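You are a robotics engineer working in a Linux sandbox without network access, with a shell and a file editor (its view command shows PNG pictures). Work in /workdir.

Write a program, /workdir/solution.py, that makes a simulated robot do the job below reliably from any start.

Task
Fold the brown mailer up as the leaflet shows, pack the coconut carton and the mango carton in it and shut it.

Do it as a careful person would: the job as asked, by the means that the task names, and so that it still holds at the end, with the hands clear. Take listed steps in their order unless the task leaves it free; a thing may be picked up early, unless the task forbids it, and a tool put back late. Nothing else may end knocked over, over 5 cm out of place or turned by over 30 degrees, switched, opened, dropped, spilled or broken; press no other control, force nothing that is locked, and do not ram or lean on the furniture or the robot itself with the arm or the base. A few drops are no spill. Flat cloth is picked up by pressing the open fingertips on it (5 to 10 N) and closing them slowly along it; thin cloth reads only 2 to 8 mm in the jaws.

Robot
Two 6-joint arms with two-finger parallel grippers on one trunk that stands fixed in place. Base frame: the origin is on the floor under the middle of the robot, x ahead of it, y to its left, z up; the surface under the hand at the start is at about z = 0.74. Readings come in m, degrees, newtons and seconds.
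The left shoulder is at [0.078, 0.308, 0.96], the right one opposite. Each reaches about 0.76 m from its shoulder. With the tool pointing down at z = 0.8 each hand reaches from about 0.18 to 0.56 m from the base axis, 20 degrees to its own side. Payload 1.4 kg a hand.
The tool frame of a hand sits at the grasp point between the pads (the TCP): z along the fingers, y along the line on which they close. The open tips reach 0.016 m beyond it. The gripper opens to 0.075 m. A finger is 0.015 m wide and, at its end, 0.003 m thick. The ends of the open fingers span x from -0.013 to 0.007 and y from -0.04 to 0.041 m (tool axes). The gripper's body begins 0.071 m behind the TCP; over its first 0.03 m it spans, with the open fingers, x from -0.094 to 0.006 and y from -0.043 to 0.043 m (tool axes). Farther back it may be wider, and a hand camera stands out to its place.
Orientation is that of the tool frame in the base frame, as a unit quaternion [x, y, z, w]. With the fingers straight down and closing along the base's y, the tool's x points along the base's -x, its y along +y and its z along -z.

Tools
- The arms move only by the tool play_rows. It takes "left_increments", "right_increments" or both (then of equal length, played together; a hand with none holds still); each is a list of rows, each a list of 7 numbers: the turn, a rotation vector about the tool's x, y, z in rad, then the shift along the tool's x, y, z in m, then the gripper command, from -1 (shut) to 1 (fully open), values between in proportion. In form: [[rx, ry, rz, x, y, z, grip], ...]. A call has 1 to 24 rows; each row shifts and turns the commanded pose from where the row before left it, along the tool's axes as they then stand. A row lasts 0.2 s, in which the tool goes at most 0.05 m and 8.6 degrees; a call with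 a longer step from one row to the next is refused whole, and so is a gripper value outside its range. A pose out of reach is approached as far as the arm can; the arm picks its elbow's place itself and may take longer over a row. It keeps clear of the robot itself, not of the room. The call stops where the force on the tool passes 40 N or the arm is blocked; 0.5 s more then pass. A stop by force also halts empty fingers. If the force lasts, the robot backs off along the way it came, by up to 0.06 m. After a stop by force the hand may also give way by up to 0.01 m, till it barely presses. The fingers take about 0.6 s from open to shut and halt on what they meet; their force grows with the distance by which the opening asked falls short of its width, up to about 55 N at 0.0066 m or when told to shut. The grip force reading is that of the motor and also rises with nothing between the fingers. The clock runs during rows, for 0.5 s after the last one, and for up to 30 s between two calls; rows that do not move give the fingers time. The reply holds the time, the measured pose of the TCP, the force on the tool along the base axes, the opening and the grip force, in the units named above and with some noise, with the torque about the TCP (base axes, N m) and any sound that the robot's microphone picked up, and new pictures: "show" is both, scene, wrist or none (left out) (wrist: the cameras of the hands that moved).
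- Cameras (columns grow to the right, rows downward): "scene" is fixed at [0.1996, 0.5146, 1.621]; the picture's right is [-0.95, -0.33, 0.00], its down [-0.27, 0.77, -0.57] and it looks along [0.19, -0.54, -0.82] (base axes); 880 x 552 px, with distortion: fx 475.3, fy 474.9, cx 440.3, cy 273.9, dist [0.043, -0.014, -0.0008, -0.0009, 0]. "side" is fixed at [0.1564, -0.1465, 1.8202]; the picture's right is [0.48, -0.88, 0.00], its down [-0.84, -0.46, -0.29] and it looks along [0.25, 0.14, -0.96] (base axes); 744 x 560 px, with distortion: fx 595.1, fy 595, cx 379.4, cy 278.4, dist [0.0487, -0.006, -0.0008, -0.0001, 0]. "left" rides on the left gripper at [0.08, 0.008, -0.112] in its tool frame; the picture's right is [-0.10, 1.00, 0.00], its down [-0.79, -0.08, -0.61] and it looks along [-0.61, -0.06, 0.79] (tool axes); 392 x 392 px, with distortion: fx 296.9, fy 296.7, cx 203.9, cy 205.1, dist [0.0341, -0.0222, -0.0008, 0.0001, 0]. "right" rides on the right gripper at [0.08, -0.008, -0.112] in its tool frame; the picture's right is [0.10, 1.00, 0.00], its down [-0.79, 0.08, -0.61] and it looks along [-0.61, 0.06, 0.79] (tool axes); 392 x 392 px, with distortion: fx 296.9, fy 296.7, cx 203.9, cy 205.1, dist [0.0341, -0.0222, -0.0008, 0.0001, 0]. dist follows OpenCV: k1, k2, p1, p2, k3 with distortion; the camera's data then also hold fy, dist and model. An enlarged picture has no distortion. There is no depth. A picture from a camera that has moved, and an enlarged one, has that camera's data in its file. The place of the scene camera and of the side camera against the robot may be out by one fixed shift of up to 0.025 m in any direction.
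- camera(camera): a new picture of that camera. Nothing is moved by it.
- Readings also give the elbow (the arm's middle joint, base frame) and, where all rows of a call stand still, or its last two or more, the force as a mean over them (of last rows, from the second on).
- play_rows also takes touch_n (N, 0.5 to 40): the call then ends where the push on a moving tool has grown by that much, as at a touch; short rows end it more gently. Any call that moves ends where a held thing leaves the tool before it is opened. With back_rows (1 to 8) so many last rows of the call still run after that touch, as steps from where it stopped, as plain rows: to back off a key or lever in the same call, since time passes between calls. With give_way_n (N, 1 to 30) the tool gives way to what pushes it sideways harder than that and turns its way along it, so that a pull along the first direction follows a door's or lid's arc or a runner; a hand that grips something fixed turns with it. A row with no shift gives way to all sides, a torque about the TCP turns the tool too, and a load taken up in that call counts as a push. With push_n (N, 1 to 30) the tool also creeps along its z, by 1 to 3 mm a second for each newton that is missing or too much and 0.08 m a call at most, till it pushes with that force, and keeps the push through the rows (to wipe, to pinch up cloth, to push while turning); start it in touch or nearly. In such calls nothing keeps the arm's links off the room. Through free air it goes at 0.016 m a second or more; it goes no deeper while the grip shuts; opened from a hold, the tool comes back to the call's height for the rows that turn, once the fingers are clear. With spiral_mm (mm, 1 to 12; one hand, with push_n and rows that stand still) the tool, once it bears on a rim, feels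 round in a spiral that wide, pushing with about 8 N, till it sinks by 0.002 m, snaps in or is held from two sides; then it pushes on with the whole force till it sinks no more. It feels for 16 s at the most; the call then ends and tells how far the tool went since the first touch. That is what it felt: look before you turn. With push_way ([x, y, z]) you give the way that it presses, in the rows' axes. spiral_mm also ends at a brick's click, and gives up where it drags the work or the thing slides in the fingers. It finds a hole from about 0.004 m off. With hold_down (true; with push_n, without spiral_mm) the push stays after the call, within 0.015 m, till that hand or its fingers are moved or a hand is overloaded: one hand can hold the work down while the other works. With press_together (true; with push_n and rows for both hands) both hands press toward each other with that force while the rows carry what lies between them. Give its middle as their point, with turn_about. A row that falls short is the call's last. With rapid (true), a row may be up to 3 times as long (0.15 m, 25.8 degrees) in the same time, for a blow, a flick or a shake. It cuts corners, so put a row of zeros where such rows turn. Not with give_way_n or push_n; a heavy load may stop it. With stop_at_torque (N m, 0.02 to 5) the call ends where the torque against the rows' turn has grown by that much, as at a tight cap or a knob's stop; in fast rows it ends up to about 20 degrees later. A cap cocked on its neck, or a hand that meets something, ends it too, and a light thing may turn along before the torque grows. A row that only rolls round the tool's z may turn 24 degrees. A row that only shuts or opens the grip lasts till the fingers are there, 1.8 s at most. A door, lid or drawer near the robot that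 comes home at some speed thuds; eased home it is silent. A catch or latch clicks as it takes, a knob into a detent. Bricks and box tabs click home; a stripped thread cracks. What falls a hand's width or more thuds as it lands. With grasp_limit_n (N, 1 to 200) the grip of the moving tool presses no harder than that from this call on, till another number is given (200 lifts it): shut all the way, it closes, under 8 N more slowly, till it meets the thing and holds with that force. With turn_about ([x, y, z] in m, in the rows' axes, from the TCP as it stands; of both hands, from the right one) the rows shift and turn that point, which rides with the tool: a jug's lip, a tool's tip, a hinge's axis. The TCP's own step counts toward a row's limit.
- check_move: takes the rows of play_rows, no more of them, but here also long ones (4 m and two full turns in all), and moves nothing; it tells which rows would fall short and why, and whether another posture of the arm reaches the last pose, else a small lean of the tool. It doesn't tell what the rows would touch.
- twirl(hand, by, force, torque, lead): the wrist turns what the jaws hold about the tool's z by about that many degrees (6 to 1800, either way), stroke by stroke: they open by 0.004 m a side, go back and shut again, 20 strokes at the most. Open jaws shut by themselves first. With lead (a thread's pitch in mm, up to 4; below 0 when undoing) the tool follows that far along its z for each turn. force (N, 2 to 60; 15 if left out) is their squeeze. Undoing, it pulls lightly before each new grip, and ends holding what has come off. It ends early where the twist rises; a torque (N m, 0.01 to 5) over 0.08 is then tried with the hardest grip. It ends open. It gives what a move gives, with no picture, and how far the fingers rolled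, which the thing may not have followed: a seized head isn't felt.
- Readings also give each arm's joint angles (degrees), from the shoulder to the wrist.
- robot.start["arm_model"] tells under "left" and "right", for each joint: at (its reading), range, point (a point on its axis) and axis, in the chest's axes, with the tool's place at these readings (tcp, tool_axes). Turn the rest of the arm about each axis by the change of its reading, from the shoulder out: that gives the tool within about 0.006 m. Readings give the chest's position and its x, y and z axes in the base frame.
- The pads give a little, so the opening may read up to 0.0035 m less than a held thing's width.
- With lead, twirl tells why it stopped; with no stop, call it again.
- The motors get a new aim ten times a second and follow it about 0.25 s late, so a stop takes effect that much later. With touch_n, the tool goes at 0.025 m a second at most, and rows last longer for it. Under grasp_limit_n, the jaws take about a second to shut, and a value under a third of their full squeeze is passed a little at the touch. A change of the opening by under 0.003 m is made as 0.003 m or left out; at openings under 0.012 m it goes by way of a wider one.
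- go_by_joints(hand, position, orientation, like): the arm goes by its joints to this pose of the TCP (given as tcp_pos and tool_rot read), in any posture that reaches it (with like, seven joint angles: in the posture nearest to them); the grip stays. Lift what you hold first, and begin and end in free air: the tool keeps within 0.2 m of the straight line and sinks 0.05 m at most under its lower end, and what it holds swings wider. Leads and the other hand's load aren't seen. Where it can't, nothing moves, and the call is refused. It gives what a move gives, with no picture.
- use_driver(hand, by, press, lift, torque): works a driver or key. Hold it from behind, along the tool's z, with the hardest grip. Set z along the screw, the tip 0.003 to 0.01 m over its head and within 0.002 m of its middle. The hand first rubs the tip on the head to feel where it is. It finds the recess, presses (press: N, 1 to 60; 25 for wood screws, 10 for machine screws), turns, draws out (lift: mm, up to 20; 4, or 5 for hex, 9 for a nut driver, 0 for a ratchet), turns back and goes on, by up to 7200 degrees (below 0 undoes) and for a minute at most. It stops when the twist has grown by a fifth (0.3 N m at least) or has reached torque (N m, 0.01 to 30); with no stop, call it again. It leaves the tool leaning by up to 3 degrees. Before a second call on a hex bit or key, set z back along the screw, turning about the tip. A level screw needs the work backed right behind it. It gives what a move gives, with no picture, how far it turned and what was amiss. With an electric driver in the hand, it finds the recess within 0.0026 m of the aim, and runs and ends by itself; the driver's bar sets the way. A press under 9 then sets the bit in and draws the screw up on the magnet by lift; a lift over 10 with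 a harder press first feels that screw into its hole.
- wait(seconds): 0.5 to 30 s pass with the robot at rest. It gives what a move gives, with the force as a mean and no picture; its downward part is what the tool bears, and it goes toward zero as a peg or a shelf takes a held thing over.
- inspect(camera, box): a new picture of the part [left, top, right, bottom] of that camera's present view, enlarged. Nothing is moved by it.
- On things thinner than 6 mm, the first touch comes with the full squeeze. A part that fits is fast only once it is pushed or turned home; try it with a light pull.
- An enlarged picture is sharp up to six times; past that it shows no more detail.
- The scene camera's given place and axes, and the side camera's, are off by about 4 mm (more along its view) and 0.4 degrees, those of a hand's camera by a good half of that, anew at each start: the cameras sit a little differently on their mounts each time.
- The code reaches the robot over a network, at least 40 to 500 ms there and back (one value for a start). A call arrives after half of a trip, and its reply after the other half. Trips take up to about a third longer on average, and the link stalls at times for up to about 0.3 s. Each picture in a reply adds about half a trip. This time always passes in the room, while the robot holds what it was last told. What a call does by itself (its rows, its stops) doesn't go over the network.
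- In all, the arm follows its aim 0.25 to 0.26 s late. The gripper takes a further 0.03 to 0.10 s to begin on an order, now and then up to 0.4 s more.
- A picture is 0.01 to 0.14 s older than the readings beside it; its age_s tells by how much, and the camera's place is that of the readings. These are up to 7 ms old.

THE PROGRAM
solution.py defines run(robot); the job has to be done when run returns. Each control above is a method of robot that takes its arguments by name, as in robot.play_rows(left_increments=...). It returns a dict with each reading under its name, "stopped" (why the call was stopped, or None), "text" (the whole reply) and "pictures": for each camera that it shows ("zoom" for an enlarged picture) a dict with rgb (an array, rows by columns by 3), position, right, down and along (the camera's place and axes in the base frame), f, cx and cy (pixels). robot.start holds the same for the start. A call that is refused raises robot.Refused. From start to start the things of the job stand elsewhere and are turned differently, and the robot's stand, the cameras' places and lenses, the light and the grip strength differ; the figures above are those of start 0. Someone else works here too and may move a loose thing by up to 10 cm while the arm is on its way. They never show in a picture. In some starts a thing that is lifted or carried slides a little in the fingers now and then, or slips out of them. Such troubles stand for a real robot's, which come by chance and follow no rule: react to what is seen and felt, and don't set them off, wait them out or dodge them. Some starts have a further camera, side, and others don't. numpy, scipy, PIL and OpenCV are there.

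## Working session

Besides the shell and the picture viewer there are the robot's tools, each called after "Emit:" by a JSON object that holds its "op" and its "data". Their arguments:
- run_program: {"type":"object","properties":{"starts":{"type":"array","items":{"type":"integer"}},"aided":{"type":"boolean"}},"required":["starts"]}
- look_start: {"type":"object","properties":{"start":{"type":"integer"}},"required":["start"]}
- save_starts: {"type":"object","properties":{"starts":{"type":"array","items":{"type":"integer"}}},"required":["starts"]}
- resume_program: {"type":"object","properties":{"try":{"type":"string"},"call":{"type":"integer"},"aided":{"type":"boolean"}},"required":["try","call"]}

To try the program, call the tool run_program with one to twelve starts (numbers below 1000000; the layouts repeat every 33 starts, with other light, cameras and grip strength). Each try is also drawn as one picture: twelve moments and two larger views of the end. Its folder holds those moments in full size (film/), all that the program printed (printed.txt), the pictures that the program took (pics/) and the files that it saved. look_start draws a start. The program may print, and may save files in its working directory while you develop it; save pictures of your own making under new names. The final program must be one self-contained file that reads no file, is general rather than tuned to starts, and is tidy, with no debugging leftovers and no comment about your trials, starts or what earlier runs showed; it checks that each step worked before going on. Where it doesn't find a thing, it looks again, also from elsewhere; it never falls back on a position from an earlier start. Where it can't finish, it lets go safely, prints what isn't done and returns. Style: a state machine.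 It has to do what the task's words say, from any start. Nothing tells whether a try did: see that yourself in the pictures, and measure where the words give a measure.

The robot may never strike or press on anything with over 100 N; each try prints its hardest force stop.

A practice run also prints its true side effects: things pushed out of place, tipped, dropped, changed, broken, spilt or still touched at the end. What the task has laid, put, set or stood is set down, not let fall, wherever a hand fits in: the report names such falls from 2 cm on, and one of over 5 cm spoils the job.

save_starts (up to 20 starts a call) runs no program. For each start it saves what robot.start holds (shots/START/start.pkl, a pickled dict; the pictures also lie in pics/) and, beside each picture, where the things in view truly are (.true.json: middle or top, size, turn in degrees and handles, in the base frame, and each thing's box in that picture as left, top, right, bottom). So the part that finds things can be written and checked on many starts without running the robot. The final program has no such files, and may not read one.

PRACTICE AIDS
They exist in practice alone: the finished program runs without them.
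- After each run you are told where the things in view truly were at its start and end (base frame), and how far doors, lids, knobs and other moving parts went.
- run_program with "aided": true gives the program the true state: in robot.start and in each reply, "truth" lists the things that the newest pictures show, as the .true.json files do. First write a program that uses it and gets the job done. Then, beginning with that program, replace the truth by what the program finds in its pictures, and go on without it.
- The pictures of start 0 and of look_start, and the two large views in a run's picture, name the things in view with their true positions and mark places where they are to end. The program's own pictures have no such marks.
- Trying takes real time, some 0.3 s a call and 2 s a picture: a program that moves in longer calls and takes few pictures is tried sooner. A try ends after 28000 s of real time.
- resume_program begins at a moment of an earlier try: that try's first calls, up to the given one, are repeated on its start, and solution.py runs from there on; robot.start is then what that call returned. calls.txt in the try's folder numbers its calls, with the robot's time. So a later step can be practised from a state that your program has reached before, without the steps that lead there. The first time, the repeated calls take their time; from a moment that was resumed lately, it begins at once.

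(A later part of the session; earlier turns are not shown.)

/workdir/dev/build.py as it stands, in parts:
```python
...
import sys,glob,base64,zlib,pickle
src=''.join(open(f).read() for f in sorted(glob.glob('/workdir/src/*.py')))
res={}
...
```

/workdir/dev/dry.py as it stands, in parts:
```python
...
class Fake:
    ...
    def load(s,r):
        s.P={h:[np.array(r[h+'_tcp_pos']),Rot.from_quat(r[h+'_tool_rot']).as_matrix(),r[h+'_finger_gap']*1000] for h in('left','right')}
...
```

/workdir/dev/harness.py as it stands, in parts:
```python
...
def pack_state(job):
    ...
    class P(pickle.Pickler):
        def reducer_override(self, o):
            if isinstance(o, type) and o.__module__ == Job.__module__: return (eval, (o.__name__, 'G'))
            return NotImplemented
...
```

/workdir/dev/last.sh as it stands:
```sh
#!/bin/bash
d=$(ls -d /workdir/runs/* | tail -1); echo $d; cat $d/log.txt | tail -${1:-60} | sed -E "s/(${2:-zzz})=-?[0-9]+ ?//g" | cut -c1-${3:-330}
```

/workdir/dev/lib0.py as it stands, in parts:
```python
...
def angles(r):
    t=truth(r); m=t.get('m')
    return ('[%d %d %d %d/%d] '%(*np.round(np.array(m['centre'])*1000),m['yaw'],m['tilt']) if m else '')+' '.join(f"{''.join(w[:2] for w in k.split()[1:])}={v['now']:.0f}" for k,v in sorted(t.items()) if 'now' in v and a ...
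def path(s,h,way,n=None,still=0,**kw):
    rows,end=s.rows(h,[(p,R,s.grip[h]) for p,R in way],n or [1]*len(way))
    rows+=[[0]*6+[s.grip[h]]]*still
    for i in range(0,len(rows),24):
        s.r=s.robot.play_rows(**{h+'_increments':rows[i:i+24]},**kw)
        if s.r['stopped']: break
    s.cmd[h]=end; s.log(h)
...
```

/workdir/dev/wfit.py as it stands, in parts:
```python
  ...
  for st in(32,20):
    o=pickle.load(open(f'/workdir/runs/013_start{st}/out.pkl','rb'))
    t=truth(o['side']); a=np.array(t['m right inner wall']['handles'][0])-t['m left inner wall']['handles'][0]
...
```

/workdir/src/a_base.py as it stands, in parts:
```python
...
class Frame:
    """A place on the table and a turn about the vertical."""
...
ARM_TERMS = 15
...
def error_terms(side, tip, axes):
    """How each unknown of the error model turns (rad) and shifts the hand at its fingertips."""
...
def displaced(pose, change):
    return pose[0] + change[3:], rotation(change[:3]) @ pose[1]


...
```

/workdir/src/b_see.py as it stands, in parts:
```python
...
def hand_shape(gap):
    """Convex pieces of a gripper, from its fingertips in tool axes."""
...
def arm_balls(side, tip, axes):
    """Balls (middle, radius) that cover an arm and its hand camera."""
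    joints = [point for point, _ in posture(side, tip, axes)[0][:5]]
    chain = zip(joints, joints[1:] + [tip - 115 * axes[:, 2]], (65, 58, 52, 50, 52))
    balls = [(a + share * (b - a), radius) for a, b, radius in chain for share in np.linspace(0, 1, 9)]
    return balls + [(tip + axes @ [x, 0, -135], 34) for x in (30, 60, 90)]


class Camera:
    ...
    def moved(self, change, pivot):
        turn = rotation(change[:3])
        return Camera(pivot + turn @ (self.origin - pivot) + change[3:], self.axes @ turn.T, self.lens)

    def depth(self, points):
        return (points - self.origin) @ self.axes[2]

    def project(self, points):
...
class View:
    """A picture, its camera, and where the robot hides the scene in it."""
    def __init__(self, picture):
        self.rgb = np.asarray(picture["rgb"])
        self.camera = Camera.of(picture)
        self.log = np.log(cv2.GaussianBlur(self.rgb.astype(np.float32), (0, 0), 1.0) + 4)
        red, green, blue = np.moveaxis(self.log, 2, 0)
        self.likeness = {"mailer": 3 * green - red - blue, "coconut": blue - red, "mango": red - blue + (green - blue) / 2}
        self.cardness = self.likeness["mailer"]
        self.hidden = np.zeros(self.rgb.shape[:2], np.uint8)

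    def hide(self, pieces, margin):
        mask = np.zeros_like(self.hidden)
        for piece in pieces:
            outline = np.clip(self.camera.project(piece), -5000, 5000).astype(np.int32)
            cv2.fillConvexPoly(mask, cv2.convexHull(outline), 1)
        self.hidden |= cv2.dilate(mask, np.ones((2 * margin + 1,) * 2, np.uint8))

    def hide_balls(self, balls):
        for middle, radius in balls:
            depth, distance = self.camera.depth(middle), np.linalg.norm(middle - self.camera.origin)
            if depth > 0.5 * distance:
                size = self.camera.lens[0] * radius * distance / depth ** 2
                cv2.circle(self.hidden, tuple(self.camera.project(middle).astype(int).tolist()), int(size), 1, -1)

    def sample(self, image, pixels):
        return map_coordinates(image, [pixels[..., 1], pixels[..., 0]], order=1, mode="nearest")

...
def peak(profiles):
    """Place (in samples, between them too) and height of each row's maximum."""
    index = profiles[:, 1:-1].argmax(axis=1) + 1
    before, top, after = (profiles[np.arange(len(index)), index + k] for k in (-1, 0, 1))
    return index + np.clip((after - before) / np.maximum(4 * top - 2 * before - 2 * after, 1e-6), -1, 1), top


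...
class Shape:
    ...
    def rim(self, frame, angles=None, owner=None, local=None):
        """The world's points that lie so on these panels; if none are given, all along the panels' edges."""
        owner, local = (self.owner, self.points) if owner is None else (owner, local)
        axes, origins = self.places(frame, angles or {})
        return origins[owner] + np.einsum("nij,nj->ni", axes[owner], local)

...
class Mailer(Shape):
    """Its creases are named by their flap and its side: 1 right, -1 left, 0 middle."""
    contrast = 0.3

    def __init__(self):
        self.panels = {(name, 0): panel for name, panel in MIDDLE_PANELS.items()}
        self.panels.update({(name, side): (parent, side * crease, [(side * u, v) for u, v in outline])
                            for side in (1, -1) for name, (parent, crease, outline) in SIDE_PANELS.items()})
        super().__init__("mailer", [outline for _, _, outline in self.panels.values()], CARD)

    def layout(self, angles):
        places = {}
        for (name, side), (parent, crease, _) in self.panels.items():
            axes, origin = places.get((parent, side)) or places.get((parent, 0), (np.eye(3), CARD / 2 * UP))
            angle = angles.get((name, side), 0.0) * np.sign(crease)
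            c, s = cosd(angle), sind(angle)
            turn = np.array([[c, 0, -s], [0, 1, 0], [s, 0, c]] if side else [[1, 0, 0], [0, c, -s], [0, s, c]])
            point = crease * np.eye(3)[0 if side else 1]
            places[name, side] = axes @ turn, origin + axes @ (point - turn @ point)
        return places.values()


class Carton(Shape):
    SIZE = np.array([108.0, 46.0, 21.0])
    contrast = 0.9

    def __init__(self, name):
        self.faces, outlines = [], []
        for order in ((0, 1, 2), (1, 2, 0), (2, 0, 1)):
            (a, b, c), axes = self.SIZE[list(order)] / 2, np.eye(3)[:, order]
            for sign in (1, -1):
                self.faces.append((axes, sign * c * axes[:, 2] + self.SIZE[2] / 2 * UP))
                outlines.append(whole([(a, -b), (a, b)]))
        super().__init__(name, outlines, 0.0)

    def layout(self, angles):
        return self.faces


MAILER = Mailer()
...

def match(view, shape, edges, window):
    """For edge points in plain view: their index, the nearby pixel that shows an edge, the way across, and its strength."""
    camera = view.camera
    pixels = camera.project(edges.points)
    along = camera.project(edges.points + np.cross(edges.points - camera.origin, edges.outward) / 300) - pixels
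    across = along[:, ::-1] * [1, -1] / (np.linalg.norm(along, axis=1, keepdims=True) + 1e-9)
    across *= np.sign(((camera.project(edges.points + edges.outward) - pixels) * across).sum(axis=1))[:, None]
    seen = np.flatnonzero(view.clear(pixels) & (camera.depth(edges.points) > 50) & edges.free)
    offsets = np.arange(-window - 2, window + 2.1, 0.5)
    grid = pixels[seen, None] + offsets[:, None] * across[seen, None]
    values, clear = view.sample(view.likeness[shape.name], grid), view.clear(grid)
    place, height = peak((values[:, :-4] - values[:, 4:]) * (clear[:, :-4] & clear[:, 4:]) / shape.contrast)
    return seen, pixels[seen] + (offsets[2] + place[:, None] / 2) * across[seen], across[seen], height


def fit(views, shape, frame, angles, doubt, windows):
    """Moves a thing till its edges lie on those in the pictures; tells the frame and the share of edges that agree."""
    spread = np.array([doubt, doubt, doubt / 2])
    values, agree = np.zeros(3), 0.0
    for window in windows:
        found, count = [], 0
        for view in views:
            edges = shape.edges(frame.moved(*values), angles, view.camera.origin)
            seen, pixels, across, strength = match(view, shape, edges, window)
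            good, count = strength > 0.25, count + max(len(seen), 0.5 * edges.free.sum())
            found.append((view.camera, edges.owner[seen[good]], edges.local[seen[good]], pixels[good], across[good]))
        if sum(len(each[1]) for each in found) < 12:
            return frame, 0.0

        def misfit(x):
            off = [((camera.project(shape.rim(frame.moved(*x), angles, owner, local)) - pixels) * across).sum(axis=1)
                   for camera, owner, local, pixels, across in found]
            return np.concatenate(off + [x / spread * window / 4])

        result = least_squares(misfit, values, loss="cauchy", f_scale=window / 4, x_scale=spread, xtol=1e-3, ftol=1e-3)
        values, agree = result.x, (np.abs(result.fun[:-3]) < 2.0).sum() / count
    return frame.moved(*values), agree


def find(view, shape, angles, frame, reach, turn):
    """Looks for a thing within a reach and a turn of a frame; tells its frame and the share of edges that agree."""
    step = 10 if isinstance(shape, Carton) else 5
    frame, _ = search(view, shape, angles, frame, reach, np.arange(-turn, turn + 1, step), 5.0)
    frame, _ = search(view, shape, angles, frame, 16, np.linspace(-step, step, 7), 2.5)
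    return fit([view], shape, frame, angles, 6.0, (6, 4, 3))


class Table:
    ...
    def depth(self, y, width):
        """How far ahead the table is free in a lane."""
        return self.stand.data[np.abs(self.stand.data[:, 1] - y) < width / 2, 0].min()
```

View /tmp/a.png

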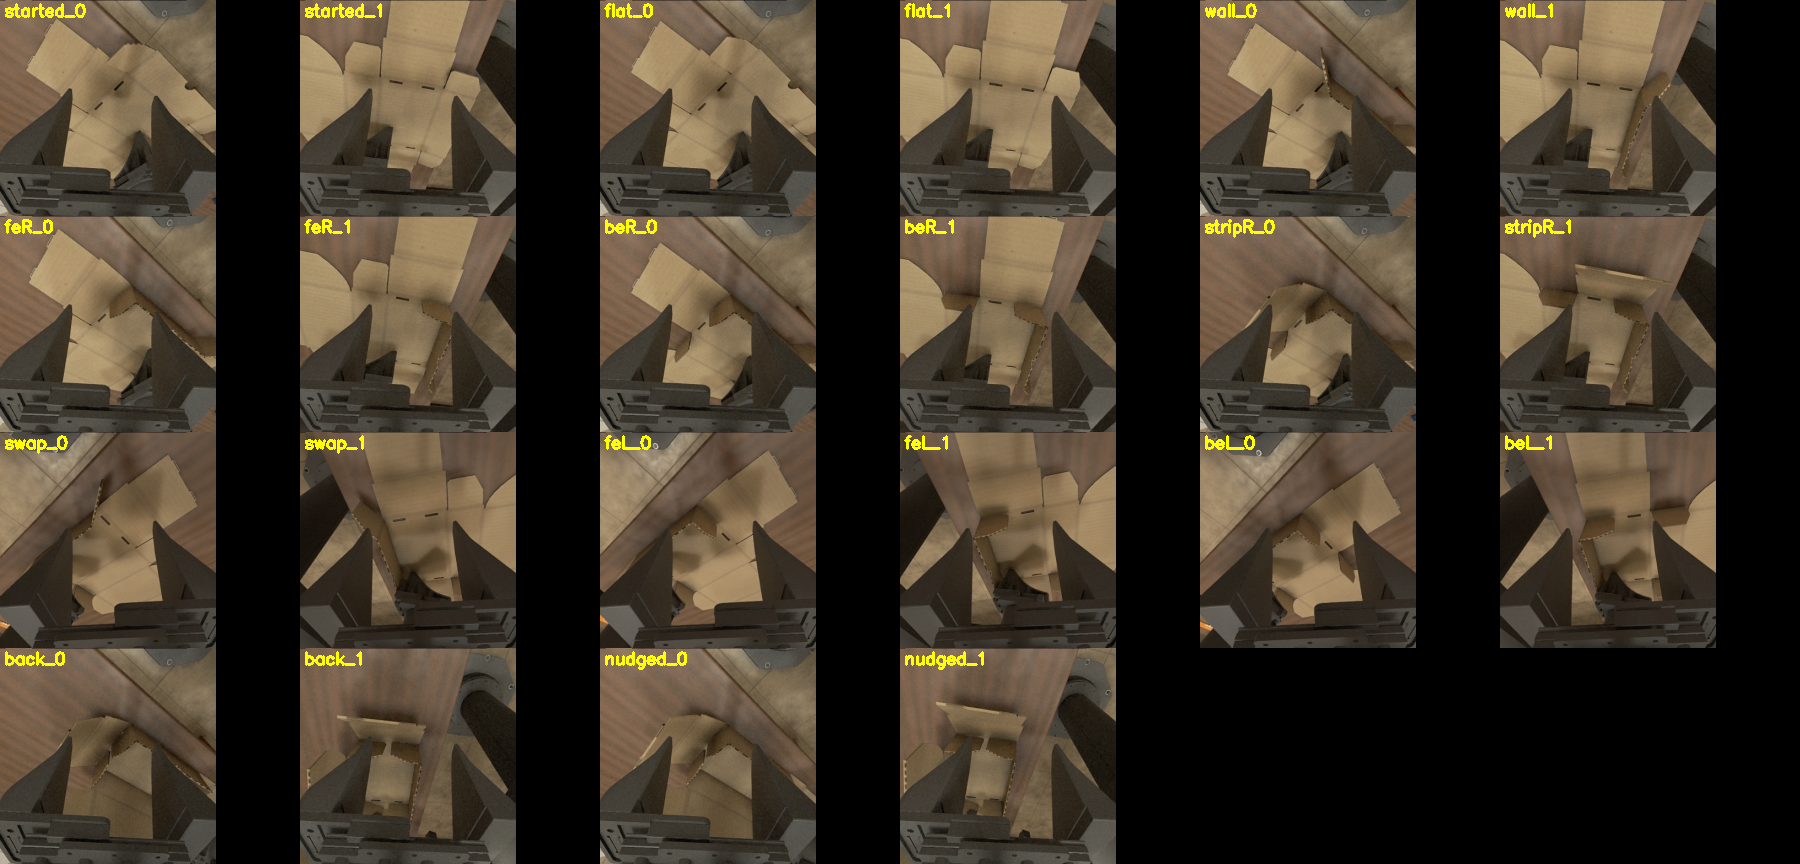

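```bash
cd /workdir/runs; for s in 6 28; do echo "=== $s"; awk -F'[# ]' -v a=$([ $s = 6 ] && echo 356 || echo 366) -v b=$([ $s = 6 ] && echo 440 || echo 388) '$2>=a && $2<=b' 069_start$s/full.txt | sed -E 's/(wL|wR|tuck|outL|inL|topL)=-?[0-9]+ ?//g' | cut -c1-210; done
```

```text
=== 6
#356 802s l tip -130 80 111 |e 0 -0 1 |F 0 -2 1 |g 0 |O 1 -0 22  [411 -1 1 -93/0] beL=90 beR=88 feL=89 feR=85 front=87 inR=16 outR=41 topR=4
#357 803s l tip -104 94 95 |e -12 -2 8 |F -1 -1 1 |g 46 |O 1 -1 24 left hand out of reach, approached as far as the arm can: row 2 (row 2: joint 4 at its end (1 is at the shoulder); short by 0.02 m and 1.0 degr
#358 805s l tip -92 92 33 |e -1 -5 1 |F -2 -3 -0 |g 46 |O 2 -2 23  [411 -1 1 -93/0] beL=90 beR=88 feL=89 feR=85 front=87 inR=16 outR=41 topR=4
#359 806s l tip -92 91 34 |e -1 -5 2 |F -2 -4 1 |g 46 |O 1 -2 24  [411 -1 1 -93/0] beL=90 beR=88 feL=89 feR=85 front=87 inR=16 outR=41 topR=4
#360 807s l tip -91 97 33 |e -1 0 1 |F -1 -2 1 |g 46 |O 0 -1 24  [411 -1 1 -93/0] beL=90 beR=88 feR=85 front=87 inR=16 outR=41 topR=4
#361 810s l tip -99 96 29 |e -2 -0 -2 |F 2 5 0 |g 2 |O 1 -1 24  [411 -1 1 -93/0] beL=76 beR=88 feL=89 feR=85 front=87 inR=16 outR=41 topR=4
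#362 811s l tip -97 88 38 |e -0 0 -3 |F 1 3 -2 |g 2 |O 1 -1 23  [411 -1 1 -93/0] back=14 beL=77 beR=88 feL=89 feR=85 front=87 inR=16 outR=41 topR=4
#363 813s l tip -98 74 46 |e -1 0 -3 |F -1 2 1 |g 2 |O 1 -1 22  [411 0 1 -93/0] back=32 beL=77 beR=88 feL=89 feR=85 front=87 inR=16 outR=41 topR=4
#364 815s l tip -98 59 48 |e -1 1 -3 |F -3 -5 7 |g 2 |O 1 0 24  [411 0 1 -93/0] back=50 beL=77 beR=88 feL=89 feR=85 front=87 outR=41 topR=4
#366 823s l tip -97 85 44 |e -0 5 -1 |F -0 -2 -4 |g 2 |O 1 -2 24  [413 -2 2 -94/0] back=26 beL=77 beR=88 feL=89 feR=85 front=87 inR=16 outR=41 topR=4
#367 825s l tip -83 87 50 |e 8 8 3 |F -1 -1 1 |g 46 |O 1 -0 24  [412 -1 1 -94/0] back=24 beL=79 beR=88 feL=89 feR=85 front=87 inR=16 outR=41 topR=4
#368 827s l tip -92 66 96 |e 0 6 -0 |F -2 -5 -1 |g 46 |O 0 -1 24  [412 -1 1 -94/0] back=24 beL=79 beR=88 feL=89 feR=85 front=87 inR=16 outR=41 topR=4
#369 828s l tip -91 79 46 |e -1 -3 1 |F -2 -5 0 |g 46 |O 2 -1 24  [412 -1 1 -94/0] back=24 beL=79 beR=88 feL=89 feR=85 front=87 inR=16 outR=41 topR=4
#370 829s l tip -91 80 45 |e -1 -1 -0 |F -1 -2 1 |g 46 |O 1 -1 24  [412 -1 1 -94/0] back=24 beL=79 beR=88 feL=89 feR=85 front=87 inR=16 outR=41 topR=4
#371 832s l tip -98 80 42 |e -1 -2 -2 |F 2 4 -1 |g 2 |O 1 -0 24  [412 -1 1 -94/0] back=23 beL=76 beR=88 feL=89 feR=85 front=87 inR=16 outR=41 topR=4
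#372 834s l tip -99 66 47 |e -2 -4 -3 |F 0 4 -3 |g 2 |O 1 -2 24  [411 0 2 -93/0] back=36 beL=76 beR=88 feL=89 feR=85 front=87 inR=16 outR=41 topR=4
#373 835s l tip -100 48 49 |e -3 -6 -2 |F 0 3 -5 |g 2 |O -0 0 22  [409 1 2 -91/1] back=54 beL=77 beR=88 feL=89 feR=85 front=87 outR=41 topR=4
#374 837s l tip -102 31 43 |e -5 -7 -4 |F -1 1 -0 |g 2 |O 0 -0 23  [408 2 2 -91/0] back=72 beL=76 beR=88 feL=89 feR=85 front=87 outR=41 topR=4
#376 846s l tip -99 67 49 |e -2 -1 -1 |F 0 -2 -4 |g 2 |O 0 -1 23  [412 -1 2 -94/1] back=39 beL=77 beR=88 feL=89 feR=85 front=87 inR=15 outR=41 topR=4
#377 848s l tip -85 69 53 |e 6 2 2 |F -2 -2 -0 |g 46 |O 1 -0 24  [412 -1 1 -93/0] back=35 beL=78 beR=88 feL=89 feR=85 front=87 outR=41 topR=4
#378 850s l tip -91 41 93 |e 1 5 -1 |F -1 -4 -0 |g 46 |O -0 -1 22  [412 -1 1 -93/0] back=35 beL=78 beR=88 feL=89 feR=85 front=87 inR=15 outR=41 topR=4
#379 851s l tip -91 69 53 |e -0 -1 2 |F -1 -4 0 |g 46 |O 1 -1 24  [412 -1 1 -93/0] back=35 beL=78 beR=88 feL=89 feR=85 front=87 outR=41 topR=4
#380 852s l tip -90 67 46 |e 0 -2 -4 |F -0 -1 -0 |g 46 |O 1 -1 24  [412 -1 1 -93/0] back=35 beL=78 beR=88 feL=89 feR=85 front=87 inR=15 outR=41 topR=4
#381 853s l tip -90 72 55 |e 1 2 4 |F -1 -5 0 |g 46 |O 1 -1 24  [412 -1 1 -93/0] back=35 beL=78 beR=88 feL=89 feR=85 front=87 outR=41 topR=4
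#382 854s l tip -91 68 47 |e -0 -2 -3 |F 2 5 -1 |g 46 |O -0 -0 24  [412 -1 1 -93/0] back=35 beL=78 beR=88 feL=89 feR=85 front=87 inR=15 outR=41 topR=4
#383 857s l tip -99 67 47 |e -2 -3 -3 |F -0 -1 0 |g 2 |O 1 0 24  [412 -1 2 -94/0] back=35 beL=76 beR=88 feL=89 feR=85 front=87 inR=15 outR=41 topR=4
#384 859s l tip -99 52 48 |e -2 -5 -3 |F 1 4 -1 |g 2 |O 0 0 23  [411 0 2 -93/0] back=49 beL=76 beR=88 feL=89 feR=85 front=87 outR=41 topR=4
#385 860s l tip -102 32 46 |e -5 -10 -3 |F -1 3 -1 |g 2 |O 2 -1 21  [408 2 2 -91/1] back=67 beL=76 beR=88 feL=89 feR=85 front=87 outR=41 topR=4
#386 862s l tip -106 13 37 |e -9 -14 -5 |F -2 1 -0 |g 2 |O 0 -0 25  [405 4 2 -89/0] back=85 beL=74 beR=88 feL=89 feR=85 front=87 outR=41 topR=4
#387 864s l tip -106 11 36 |e -9 -16 -5 |F -3 1 -0 |g 2 |O 1 -1 24  [404 4 2 -89/0] back=85 beL=74 beR=88 feL=89 feR=85 front=87 outR=41 topR=4
#388 866s r tip 46 -26 136 |e -3 2 1 |F -0 -0 -1 |g 0  [404 2 2 -89/0] back=85 beL=74 feL=89 feR=85 front=87
#389 868s r tip 141 -69 139 |e 1 1 -1 |F -0 -1 -0 |g 75  [404 1 2 -89/0] back=85 beL=74 feL=89 feR=85 front=87 inR=15 topR=4
#391 871s r tip 177 -30 149 |e 2 0 -1 |F -1 1 1 |g 75  [403 1 2 -89/0] back=85 beL=74 feL=89 front=87 inR=15 topR=4
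#393 877s r tip 75 -84 109 |e 3 -3 -1 |F -1 2 -0 |g 0  [403 1 2 -89/0] back=85 beL=73 feL=89 feR=85 front=87 inR=15 topR=4
#394 878s r tip 74 -81 109 |e 2 0 -1 |F -0 1 0 |g 0  [403 1 2 -89/0] back=85 beL=73 feL=89 feR=85 front=87 inR=15 topR=4
#395 880s r tip 73 -83 46 |e 1 -2 -1 |F 0 0 -0 |g 0  [403 1 2 -89/0] back=85 beL=73 feL=89 feR=85 front=87 inR=15 outR=39 topR=4
#396 881s r tip 73 -80 48 |e 1 1 0 |F -1 1 -1 |g 0  [403 1 2 -89/0] back=85 beL=73 feL=89 feR=85 front=87 inR=15 outR=39 topR=4
#397 884s r tip 72 -58 56 |e 0 -2 2 |F 2 -5 4 |g 0  [407 0 3 -88/1] beL=72 beR=88 feL=89 feR=88 front=92 inR=15 outR=39 topR=4
#398 885s r tip 73 -75 50 |e 1 2 1 |F -1 1 -0 |g 0  [407 0 2 -88/1] back=86 beL=72 feL=89 feR=88 front=92 inR=15 outR=39 topR=4
#399 886s r tip 70 -69 113 |e -2 8 3 |F 0 1 0 |g 0  [407 0 2 -88/1] back=86 beL=72 feL=89 feR=88 front=92 inR=15 topR=4
#400 891s r tip 139 -69 142 |e -1 1 2 |F 2 -1 -0 |g 75  [407 0 2 -88/1] back=86 beL=72 feL=89 feR=88 front=92 inR=15 topR=4
#402 894s r tip 174 -28 151 |e -1 2 1 |F -0 3 0 |g 75  [407 -1 2 -88/1] back=86 beL=72 feL=89 front=92 inR=15 topR=4
#404 898s r tip 128 -30 152 |e -2 0 2 |F -2 2 1 |g 75  [406 -1 2 -88/1] back=86 beL=72 feL=89 front=92 inR=15 topR=4
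#405 900s r tip 240 22 134 |e 1 -1 -0 |F -0 1 0 |g 75  [406 -1 2 -88/1] back=86 beL=72 feL=89 front=92 inR=15 topR=4
#406 901s r tip 240 25 74 |e 1 2 0 |F 0 0 2 |g 75  [406 -1 2 -88/1] back=86 beL=72 feL=89 front=92 inR=15 outR=39 topR=4
#407 904s r tip 163 28 110 |e -6 5 5 |F 2 -1 1 |g 75  [406 -1 2 -88/1] back=86 beL=72 beR=88 feL=89 inR=23 outR=62 topR=9
#408 907s r tip 122 24 111 |e -0 1 -0 |F 1 -1 1 |g 75  [406 -1 2 -88/1] beL=72 beR=88 feL=89 feR=89 inR=24 outR=83 topR=10
#409 909s r tip 96 22 99 |e 2 -1 -1 |F 2 -1 2 |g 75  [406 -1 2 -88/1] beL=72 beR=90 feL=89 feR=90 inR=37 outR=90 topR=19
#410 910s r tip 83 23 84 |e 0 -0 1 |F -0 -0 3 |g 75  [406 -1 2 -88/1] beL=72 beR=90 feL=89 feR=90 inR=38 outR=90 topR=40
#411 911s r tip 81 22 61 |e 1 -1 -2 |F -0 0 3 |g 75  [406 -1 2 -88/1] beL=72 beR=90 feL=89 feR=90 inR=40 outR=90 topR=66
#412 913s r tip 73 23 51 |e -2 0 1 |F -0 -1 3 |g 58  [406 -1 2 -88/1] back=85 beL=72 beR=89 feL=89 feR=89 inR=46 outR=83 topR=74
#413 914s r tip 75 22 39 |e 1 -1 0 |F -1 0 3 |g 46  [406 -2 2 -88/1] back=85 beL=72 beR=89 feL=89 feR=89 inR=50 outR=87 topR=83
#414 915s r tip 77 21 29 |e -1 -2 -0 |F -0 -1 3 |g 36  [406 -2 2 -88/0] back=85 beL=72 beR=90 feL=89 feR=90 inR=51 outR=90 topR=97
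#415 916s r tip 83 23 23 |e -1 0 0 |F -0 -7 13 |g 25  [406 -2 2 -87/1] back=86 beL=71 beR=90 feL=89 feR=90 inR=66 outR=90 topR=95
#416 917s r tip 84 25 23 |e -6 2 5 |F 2 -8 15 |g 20  [407 -1 2 -87/1] back=86 beL=71 beR=90 feL=89 feR=90 inR=84 outR=90 topR=82
#417 919s r tip 87 27 23 |e -3 4 5 |F 2 -3 8 |g 12  [408 -1 2 -87/1] back=86 beL=71 beR=90 feL=89 feR=90 inR=107 outR=90 topR=69
#418 921s r tip 90 22 22 |e 1 -1 -1 |F -0 1 -2 |g 16  [408 -1 2 -87/1] beL=71 beR=90 feL=89 feR=90 inR=109 outR=90 topR=69
#419 923s r tip 90 22 22 |e 0 -1 -1 |F 1 -1 1 |g 9  [407 -3 2 -87/1] back=86 beL=70 beR=90 feL=89 feR=90 inR=110 outR=90 topR=70
#420 924s r tip 90 22 22 |e 0 -1 -1 |F 1 -0 -0 |g 9  [407 -3 2 -87/1] back=86 beL=70 beR=90 feL=89 feR=90 inR=110 outR=90 topR=70
#421 925s r tip 91 20 19 |e 1 -3 1 |F 4 -8 23 |g 9  [407 -3 2 -86/1] back=86 beL=70 beR=90 feL=89 feR=90 inR=110 outR=90 topR=70
#422 927s r tip 91 20 18 |e 1 -3 -0 |F 2 -10 27 |g 9  [408 -3 2 -86/1] back=86 beL=70 beR=90 feL=89 feR=90 inR=109 outR=90 topR=71
#423 928s r tip 92 20 16 |e 2 -3 -2 |F 3 -12 28 |g 9  [408 -3 3 -86/1] back=86 beL=70 beR=90 feL=89 feR=90 inR=109 outR=90 topR=71
#424 929s r tip 92 20 15 |e 2 -3 -3 |F 3 -12 28 |g 9  [408 -3 3 -86/1] back=86 beL=70 beR=90 feL=89 feR=90 inR=109 outR=90 topR=71
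#425 930s r tip 92 20 14 |e 2 -3 -4 |F 4 -12 27 |g 9  [409 -3 3 -86/1] back=86 beL=70 beR=90 feL=89 feR=90 inR=109 outR=90 topR=71
#426 932s r tip 92 20 14 |e 2 -3 -4 |F 2 -9 27 |g 9  [409 -3 3 -86/1] back=86 beL=70 beR=90 feL=89 feR=90 inR=109 outR=90 topR=72
#427 933s r tip 92 20 12 |e 3 -3 -6 |F 3 -11 28 |g 9  [409 -3 3 -86/1] back=86 beL=70 beR=90 feL=89 feR=90 inR=108 outR=90 topR=72
#428 934s r tip 92 20 12 |e 3 -3 -6 |F 2 -9 27 |g 9  [409 -2 3 -86/1] back=86 beL=70 beR=90 feL=89 feR=90 inR=108 outR=90 topR=72
#429 936s r tip 93 20 11 |e 3 -3 -7 |F 2 -12 33 |g 9  [410 -2 3 -86/1] back=86 beL=70 beR=90 feL=89 feR=90 inR=108 outR=90 topR=72
=== 28
#367 828s r tip 128 -31 150 |e -2 -1 0 |F -1 1 1 |g 75 |O -2 -1 7  [362 3 1 -94/0] back=87 beL=77 inR=11 lid=-2 outR=42
#368 829s r tip 234 23 143 |e 2 0 2 |F -0 2 -0 |g 75  [362 3 1 -94/0] back=87 beL=77 inR=11 lid=-2
#369 831s r tip 233 21 82 |e 1 -2 1 |F 1 1 1 |g 75 |O -1 -1 6  [362 3 1 -94/0] back=87 beL=77 inR=11 lid=-2 outR=42
#370 834s r tip 157 27 112 |e -7 4 4 |F 2 -2 2 |g 75 |O -1 -1 6  [363 2 1 -94/0] back=87 beL=76 beR=90 inR=20 outR=68 topR=8
#371 836s r tip 120 21 109 |e 0 -2 -2 |F 2 -0 1 |g 75 |O -1 -2 6  [363 2 1 -94/0] back=87 beL=76 beR=90 inR=16 outR=89 topR=6
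#372 838s r tip 99 20 97 |e 6 -3 -3 |F 3 -2 1 |g 75 |O -1 -2 6  [363 2 1 -94/0] back=87 beL=76 beR=90 inR=28 outR=90 topR=27
#373 840s r tip 81 26 86 |e -2 3 3 |F -0 1 2 |g 75 |O -1 -2 5  [363 2 1 -94/0] beL=76 beR=90 inR=27 lid=-2 outR=90 topR=48
#374 841s r tip 81 22 63 |e 1 -1 -1 |F 1 0 3 |g 75 |O -1 -3 6  [363 2 1 -94/0] back=87 beL=76 beR=90 inR=27 lid=-2 outR=90 topR=75
#375 842s r tip 73 25 51 |e -2 2 0 |F 1 -2 3 |g 58 |O -2 -2 6  [363 2 1 -94/0] back=87 beL=76 beR=90 inR=34 lid=-2 outR=85 topR=84
#376 843s r tip 74 22 38 |e 0 -1 -1 |F -2 0 3 |g 46 |O -3 -1 6  [363 2 1 -94/0] back=87 beL=76 beR=89 inR=35 outR=88 topR=97
#377 844s r tip 78 22 29 |e -0 -1 -1 |F -1 -1 4 |g 36  [363 1 1 -94/0] back=87 beL=76 beR=90 inR=48 outR=90 topR=99
#378 846s r tip 84 22 24 |e -0 -1 1 |F -0 -3 8 |g 25  [363 2 1 -94/0] back=87 beL=76 beR=90 inR=62 outR=90 topR=98
#379 847s r tip 85 24 23 |e -5 1 5 |F 2 -8 18 |g 21  [363 1 1 -93/0] back=87 beL=76 beR=90 inR=76 outR=90 topR=88
#380 849s r tip 85 24 23 |e -5 1 5 |F 2 -8 17 |g 21  [363 1 1 -93/0] back=87 beL=76 beR=90 inR=78 outR=90 topR=87
#381 850s r tip 86 24 25 |e -4 1 2 |F 0 0 -1 |g 18 |O -2 -0 6  [363 2 1 -93/0] back=87 beL=76 beR=89 inR=88 outR=89 topR=80
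#382 852s r tip 89 22 25 |e -1 -1 2 |F 1 1 0 |g 9  [363 2 2 -94/0] back=87 beL=76 beR=90 inR=110 outR=90 topR=70
#383 853s r tip 89 23 25 |e -1 -0 2 |F -2 2 2 |g 9  [363 2 1 -94/0] back=87 beL=76 beR=90 inR=110 outR=90 topR=70
#384 855s r tip 90 23 20 |e 0 0 2 |F 2 -3 13 |g 10 |O -2 -2 7 heard: click, click [363 2 1 -94/0] back=87 beL=76 beR=90 inR=100 outR=90 topR=80
#385 856s r tip 93 18 12 |e 3 -5 -6 |F 1 0 12 |g 15  [363 2 1 -94/0] back=87 beL=76 beR=90 inR=94 outR=90 topR=86
#386 858s r tip 93 17 11 |e 3 -6 -7 |F 2 -1 23 |g 14  [363 2 1 -94/0] back=87 beL=76 beR=90 inR=90 outR=90 topR=90
#387 859s r tip 93 18 13 |e 3 -5 -5 |F -1 0 9 |g 14  [363 2 1 -94/0] back=87 beL=76 beR=90 inR=90 outR=90 topR=90
#388 861s r tip 91 18 13 |e 1 -5 -5 |F -0 1 6 |g 9  [363 1 1 -94/0] back=87 beL=76 beR=90 inR=91 outR=90 topR=90
```

```bash
cd /workdir; cp -r src /tmp/src_069; python - <<'E'
s=open('src/b_see.py').read()
a=s.index('def match(view, shape, edges, window):'); b=s.index('def find(view, shape, angles, frame, reach, turn):')
new='''def match(view, shape, edges, window):
    """For edge points in plain view: their index, the nearby pixel that shows an edge, the way across, and its strength."""
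    camera = view.camera
    pixels = camera.project(edges.points)
    seen = np.flatnonzero(view.clear(pixels) & (camera.depth(edges.points) > 50) & (edges.free | (shape.shading > 0)))
    pixels, points, outward = pixels[seen], edges.points[seen], edges.outward[seen]
    along = camera.project(points + np.cross(points - camera.origin, outward) / 300) - pixels
    across = along[:, ::-1] * [1, -1] / (np.linalg.norm(along, axis=1, keepdims=True) + 1e-9)
    across *= np.sign(((camera.project(points + outward) - pixels) * across).sum(axis=1))[:, None]
    offsets = np.arange(-window - 2, window + 2.1, 0.5)
    grid = pixels[:, None] + offsets[:, None] * across[:, None]
    hue, light, clear = view.sample(view.likeness[shape.name], grid), view.sample(view.light, grid), view.clear(grid)
    steps = np.maximum((hue[:, :-4] - hue[:, 4:]) * edges.free[seen, None] / shape.contrast,
                       np.abs(light[:, :-4] - light[:, 4:]) * shape.shading)
    place, height = peak(steps * (clear[:, :-4] & clear[:, 4:]))
    return seen, pixels + (offsets[2] + place[:, None] / 2) * across, across, height


def support(views, shape, frame, angles):
    """How much more the pictures speak for a thing's edges than against them."""
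    return sum((np.minimum(match(view, shape, shape.edges(frame, angles, view.camera.origin), 1.5)[3], 0.7) - 0.35).sum()
               for view in views)


def fit(views, shape, frame, angles, doubt, windows, loose=()):
    """Moves a thing and its loose creases till its edges lie on those in the pictures.

    Tells the frame, the angles and the share of edges that agree."""
    spread = np.array([doubt, doubt, doubt / 2] + [8.0] * len(loose))
    values, agree = np.zeros(len(spread)), 0.0

    def state(x):
        return frame.moved(*x[:3]), {**angles, **{key: angles.get(key, 0.0) + by for key, by in zip(loose, x[3:])}}

    for window in windows:
        found, count = [], 0
        for view in views:
            edges = shape.edges(*state(values), view.camera.origin)
            seen, pixels, across, strength = match(view, shape, edges, window)
            good, count = strength > 0.25, count + max(len(seen), shape.least_seen * edges.free.sum())
            found.append((view.camera, edges.owner[seen[good]], edges.local[seen[good]], pixels[good], across[good]))
        if sum(len(each[1]) for each in found) < 12:
            return frame, angles, 0.0

        def misfit(x):
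            off = [((camera.project(shape.rim(*state(x), owner, local)) - pixels) * across).sum(axis=1)
                   for camera, owner, local, pixels, across in found]
            return np.concatenate(off + [x / spread * window / 4])

        result = least_squares(misfit, values, loss="cauchy", f_scale=window / 4, x_scale=spread, xtol=1e-3, ftol=1e-3)
        values, agree = result.x, (np.abs(result.fun[:-len(spread)]) < 2.0).sum() / count
    return *state(values), agree


'''
s=s[:a]+new+s[b:]
s=s.replace('''    return fit([view], shape, frame, angles, 6.0, (6, 4, 3))
''','''    return fit([view], shape, frame, angles, 6.0, (6, 4, 3))[::2]
''')
s=s.replace('''        self.cardness = self.likeness["mailer"]
''','''        self.cardness, self.light = self.likeness["mailer"], (red + green) / 2
''')
s=s.replace("    contrast = 0.3\n","    contrast, shading, least_seen = 0.3, 3.0, 0.2\n").replace("    contrast = 0.9\n","    contrast, shading, least_seen = 0.9, 0.0, 0.5\n")
open('src/b_see.py','w').write(s)
E
cat > dev/looks.py <<'E'
"""loads look-out pictures of runs as views"""
import glob,pickle,re,numpy as np,cv2
G={'__name__':'sol'}
exec(''.join(open(f).read() for f in sorted(glob.glob('/workdir/src/*.py'))),G)
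globals().update({k:v for k,v in G.items() if not k.startswith('__')})
def make_view(p):
    v=View(p); k=(p['arm']+1)//2 if p.get('arm') else None
    for j,((tip,axes),gap,model) in enumerate(p['arms']):
        if j==k:
            v.hide(tip+hand_shape(gap)@axes.T,9); v.camera=v.camera.moved(error_terms(2*j-1,tip,axes)@model,tip)
    for j,((tip,axes),gap,model) in enumerate(p['arms']):
        if j!=k:
            tip,axes=displaced((tip,axes),error_terms(2*j-1,tip,axes)[:,:ARM_TERMS]@model[:ARM_TERMS])
            v.hide_balls(arm_balls(2*j-1,tip,axes)); v.hide(tip+hand_shape(gap)@axes.T,8)
    return v
def draw(v,frame,angles,scale=2,shape=None):
    shape=shape or MAILER
    im=cv2.resize((255*(v.rgb/255.)**0.8).astype(np.uint8),None,fx=scale,fy=scale,interpolation=cv2.INTER_CUBIC)
    e=shape.edges(frame,angles,v.camera.origin); seen,px,ac,st=match(v,shape,e,1.5)
    for p,s in zip(v.camera.project(e.points[seen]),st):
        cv2.circle(im,tuple(((p+0.5)*scale).astype(int).tolist()),1,(0,255,0) if s>0.35 else (255,0,0),-1)
    return im
def cases069():
    for d in sorted(glob.glob('/workdir/runs/069*')):
        o=pickle.load(open(d+'/out.pkl','rb')); m=re.findall(r'calibrated.*minus truth (\S+) (\S+) (\S+)',open(d+'/log.txt').read())
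        for k in o:
            if k.endswith('_0') and 'frame' in o[k]:
                yield d[-2:].strip('t'),k[:-2],[o[k],o[k[:-1]+'1']],Frame(*o[k]['frame']).moved(*map(float,m[-1])),o[k]['angles']
def sheet(ims,cols,name='/tmp/a.png'):
    while len(ims)%cols: ims.append(ims[0]*0)
    cv2.imwrite(name,np.vstack([np.hstack(ims[i:i+cols]) for i in range(0,len(ims),cols)])[:,:,::-1])
E
cat > /tmp/v1.py <<'E'
import sys,time; sys.path.insert(0,'/workdir/dev')
from looks import *
ims=[]
for s,label,ps,frame,ang in cases069():
    if (s,label) in (('6','wall'),('30','stripR'),('6','nudged'),('28','sides')):
        vs=[make_view(p) for p in ps]
        t=time.time(); f,a,ag=fit(vs,MAILER,frame,ang,5,(6,4,3),[k for k in ang if abs(ang[k])>3]); t=time.time()-t
        t0=time.time(); sup=support(vs,MAILER,f,a); t0=time.time()-t0
        print(s,label,np.round([f.x-frame.x,f.y-frame.y,f.yaw-frame.yaw],1),round(ag,2),{k:round(a[k]-ang[k]) for k in ang if abs(ang[k])>3},round(t,2),round(sup),round(t0,4))
        ims+=[draw(v,f,a,1.5)[:440] for v in vs]
sheet(ims,4 if 0 else 3)
E
python /tmp/v1.py
```

```text
28 sides [-0.1  0.9  0.2] 0.88 {('back', 0): 1, ('outer', -1): 1, ('back ear', -1): 12, ('rim', -1): 6, ('rim', 1): -5, ('back ear', 1): 0, ('outer', 1): -2, ('inner', 1): -42, ('inner', -1): -9} 0.22 148 0.0093
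30 stripR [-0.1 -0.9  0.4] 0.65 {('front', 0): 2, ('front ear', -1): 0, ('rim', 1): -2, ('outer', 1): 1, ('back ear', 1): -3, ('front ear', 1): -2} 0.12 86 0.0088
6 wall [ 2.6 -2.6 -0. ] 0.78 {('front', 0): 1, ('front ear', -1): -11, ('front ear', 1): -2} 0.09 102 0.0082
6 nudged [ 1.1 -1.9  0.7] 0.57 {('back', 0): 0, ('back ear', -1): -2, ('front', 0): 3, ('front ear', -1): -6, ('rim', 1): 4, ('outer', 1): -3, ('back ear', 1): 2, ('inner', 1): -5, ('front ear', 1): 2} 0.23 72 0.0088
```

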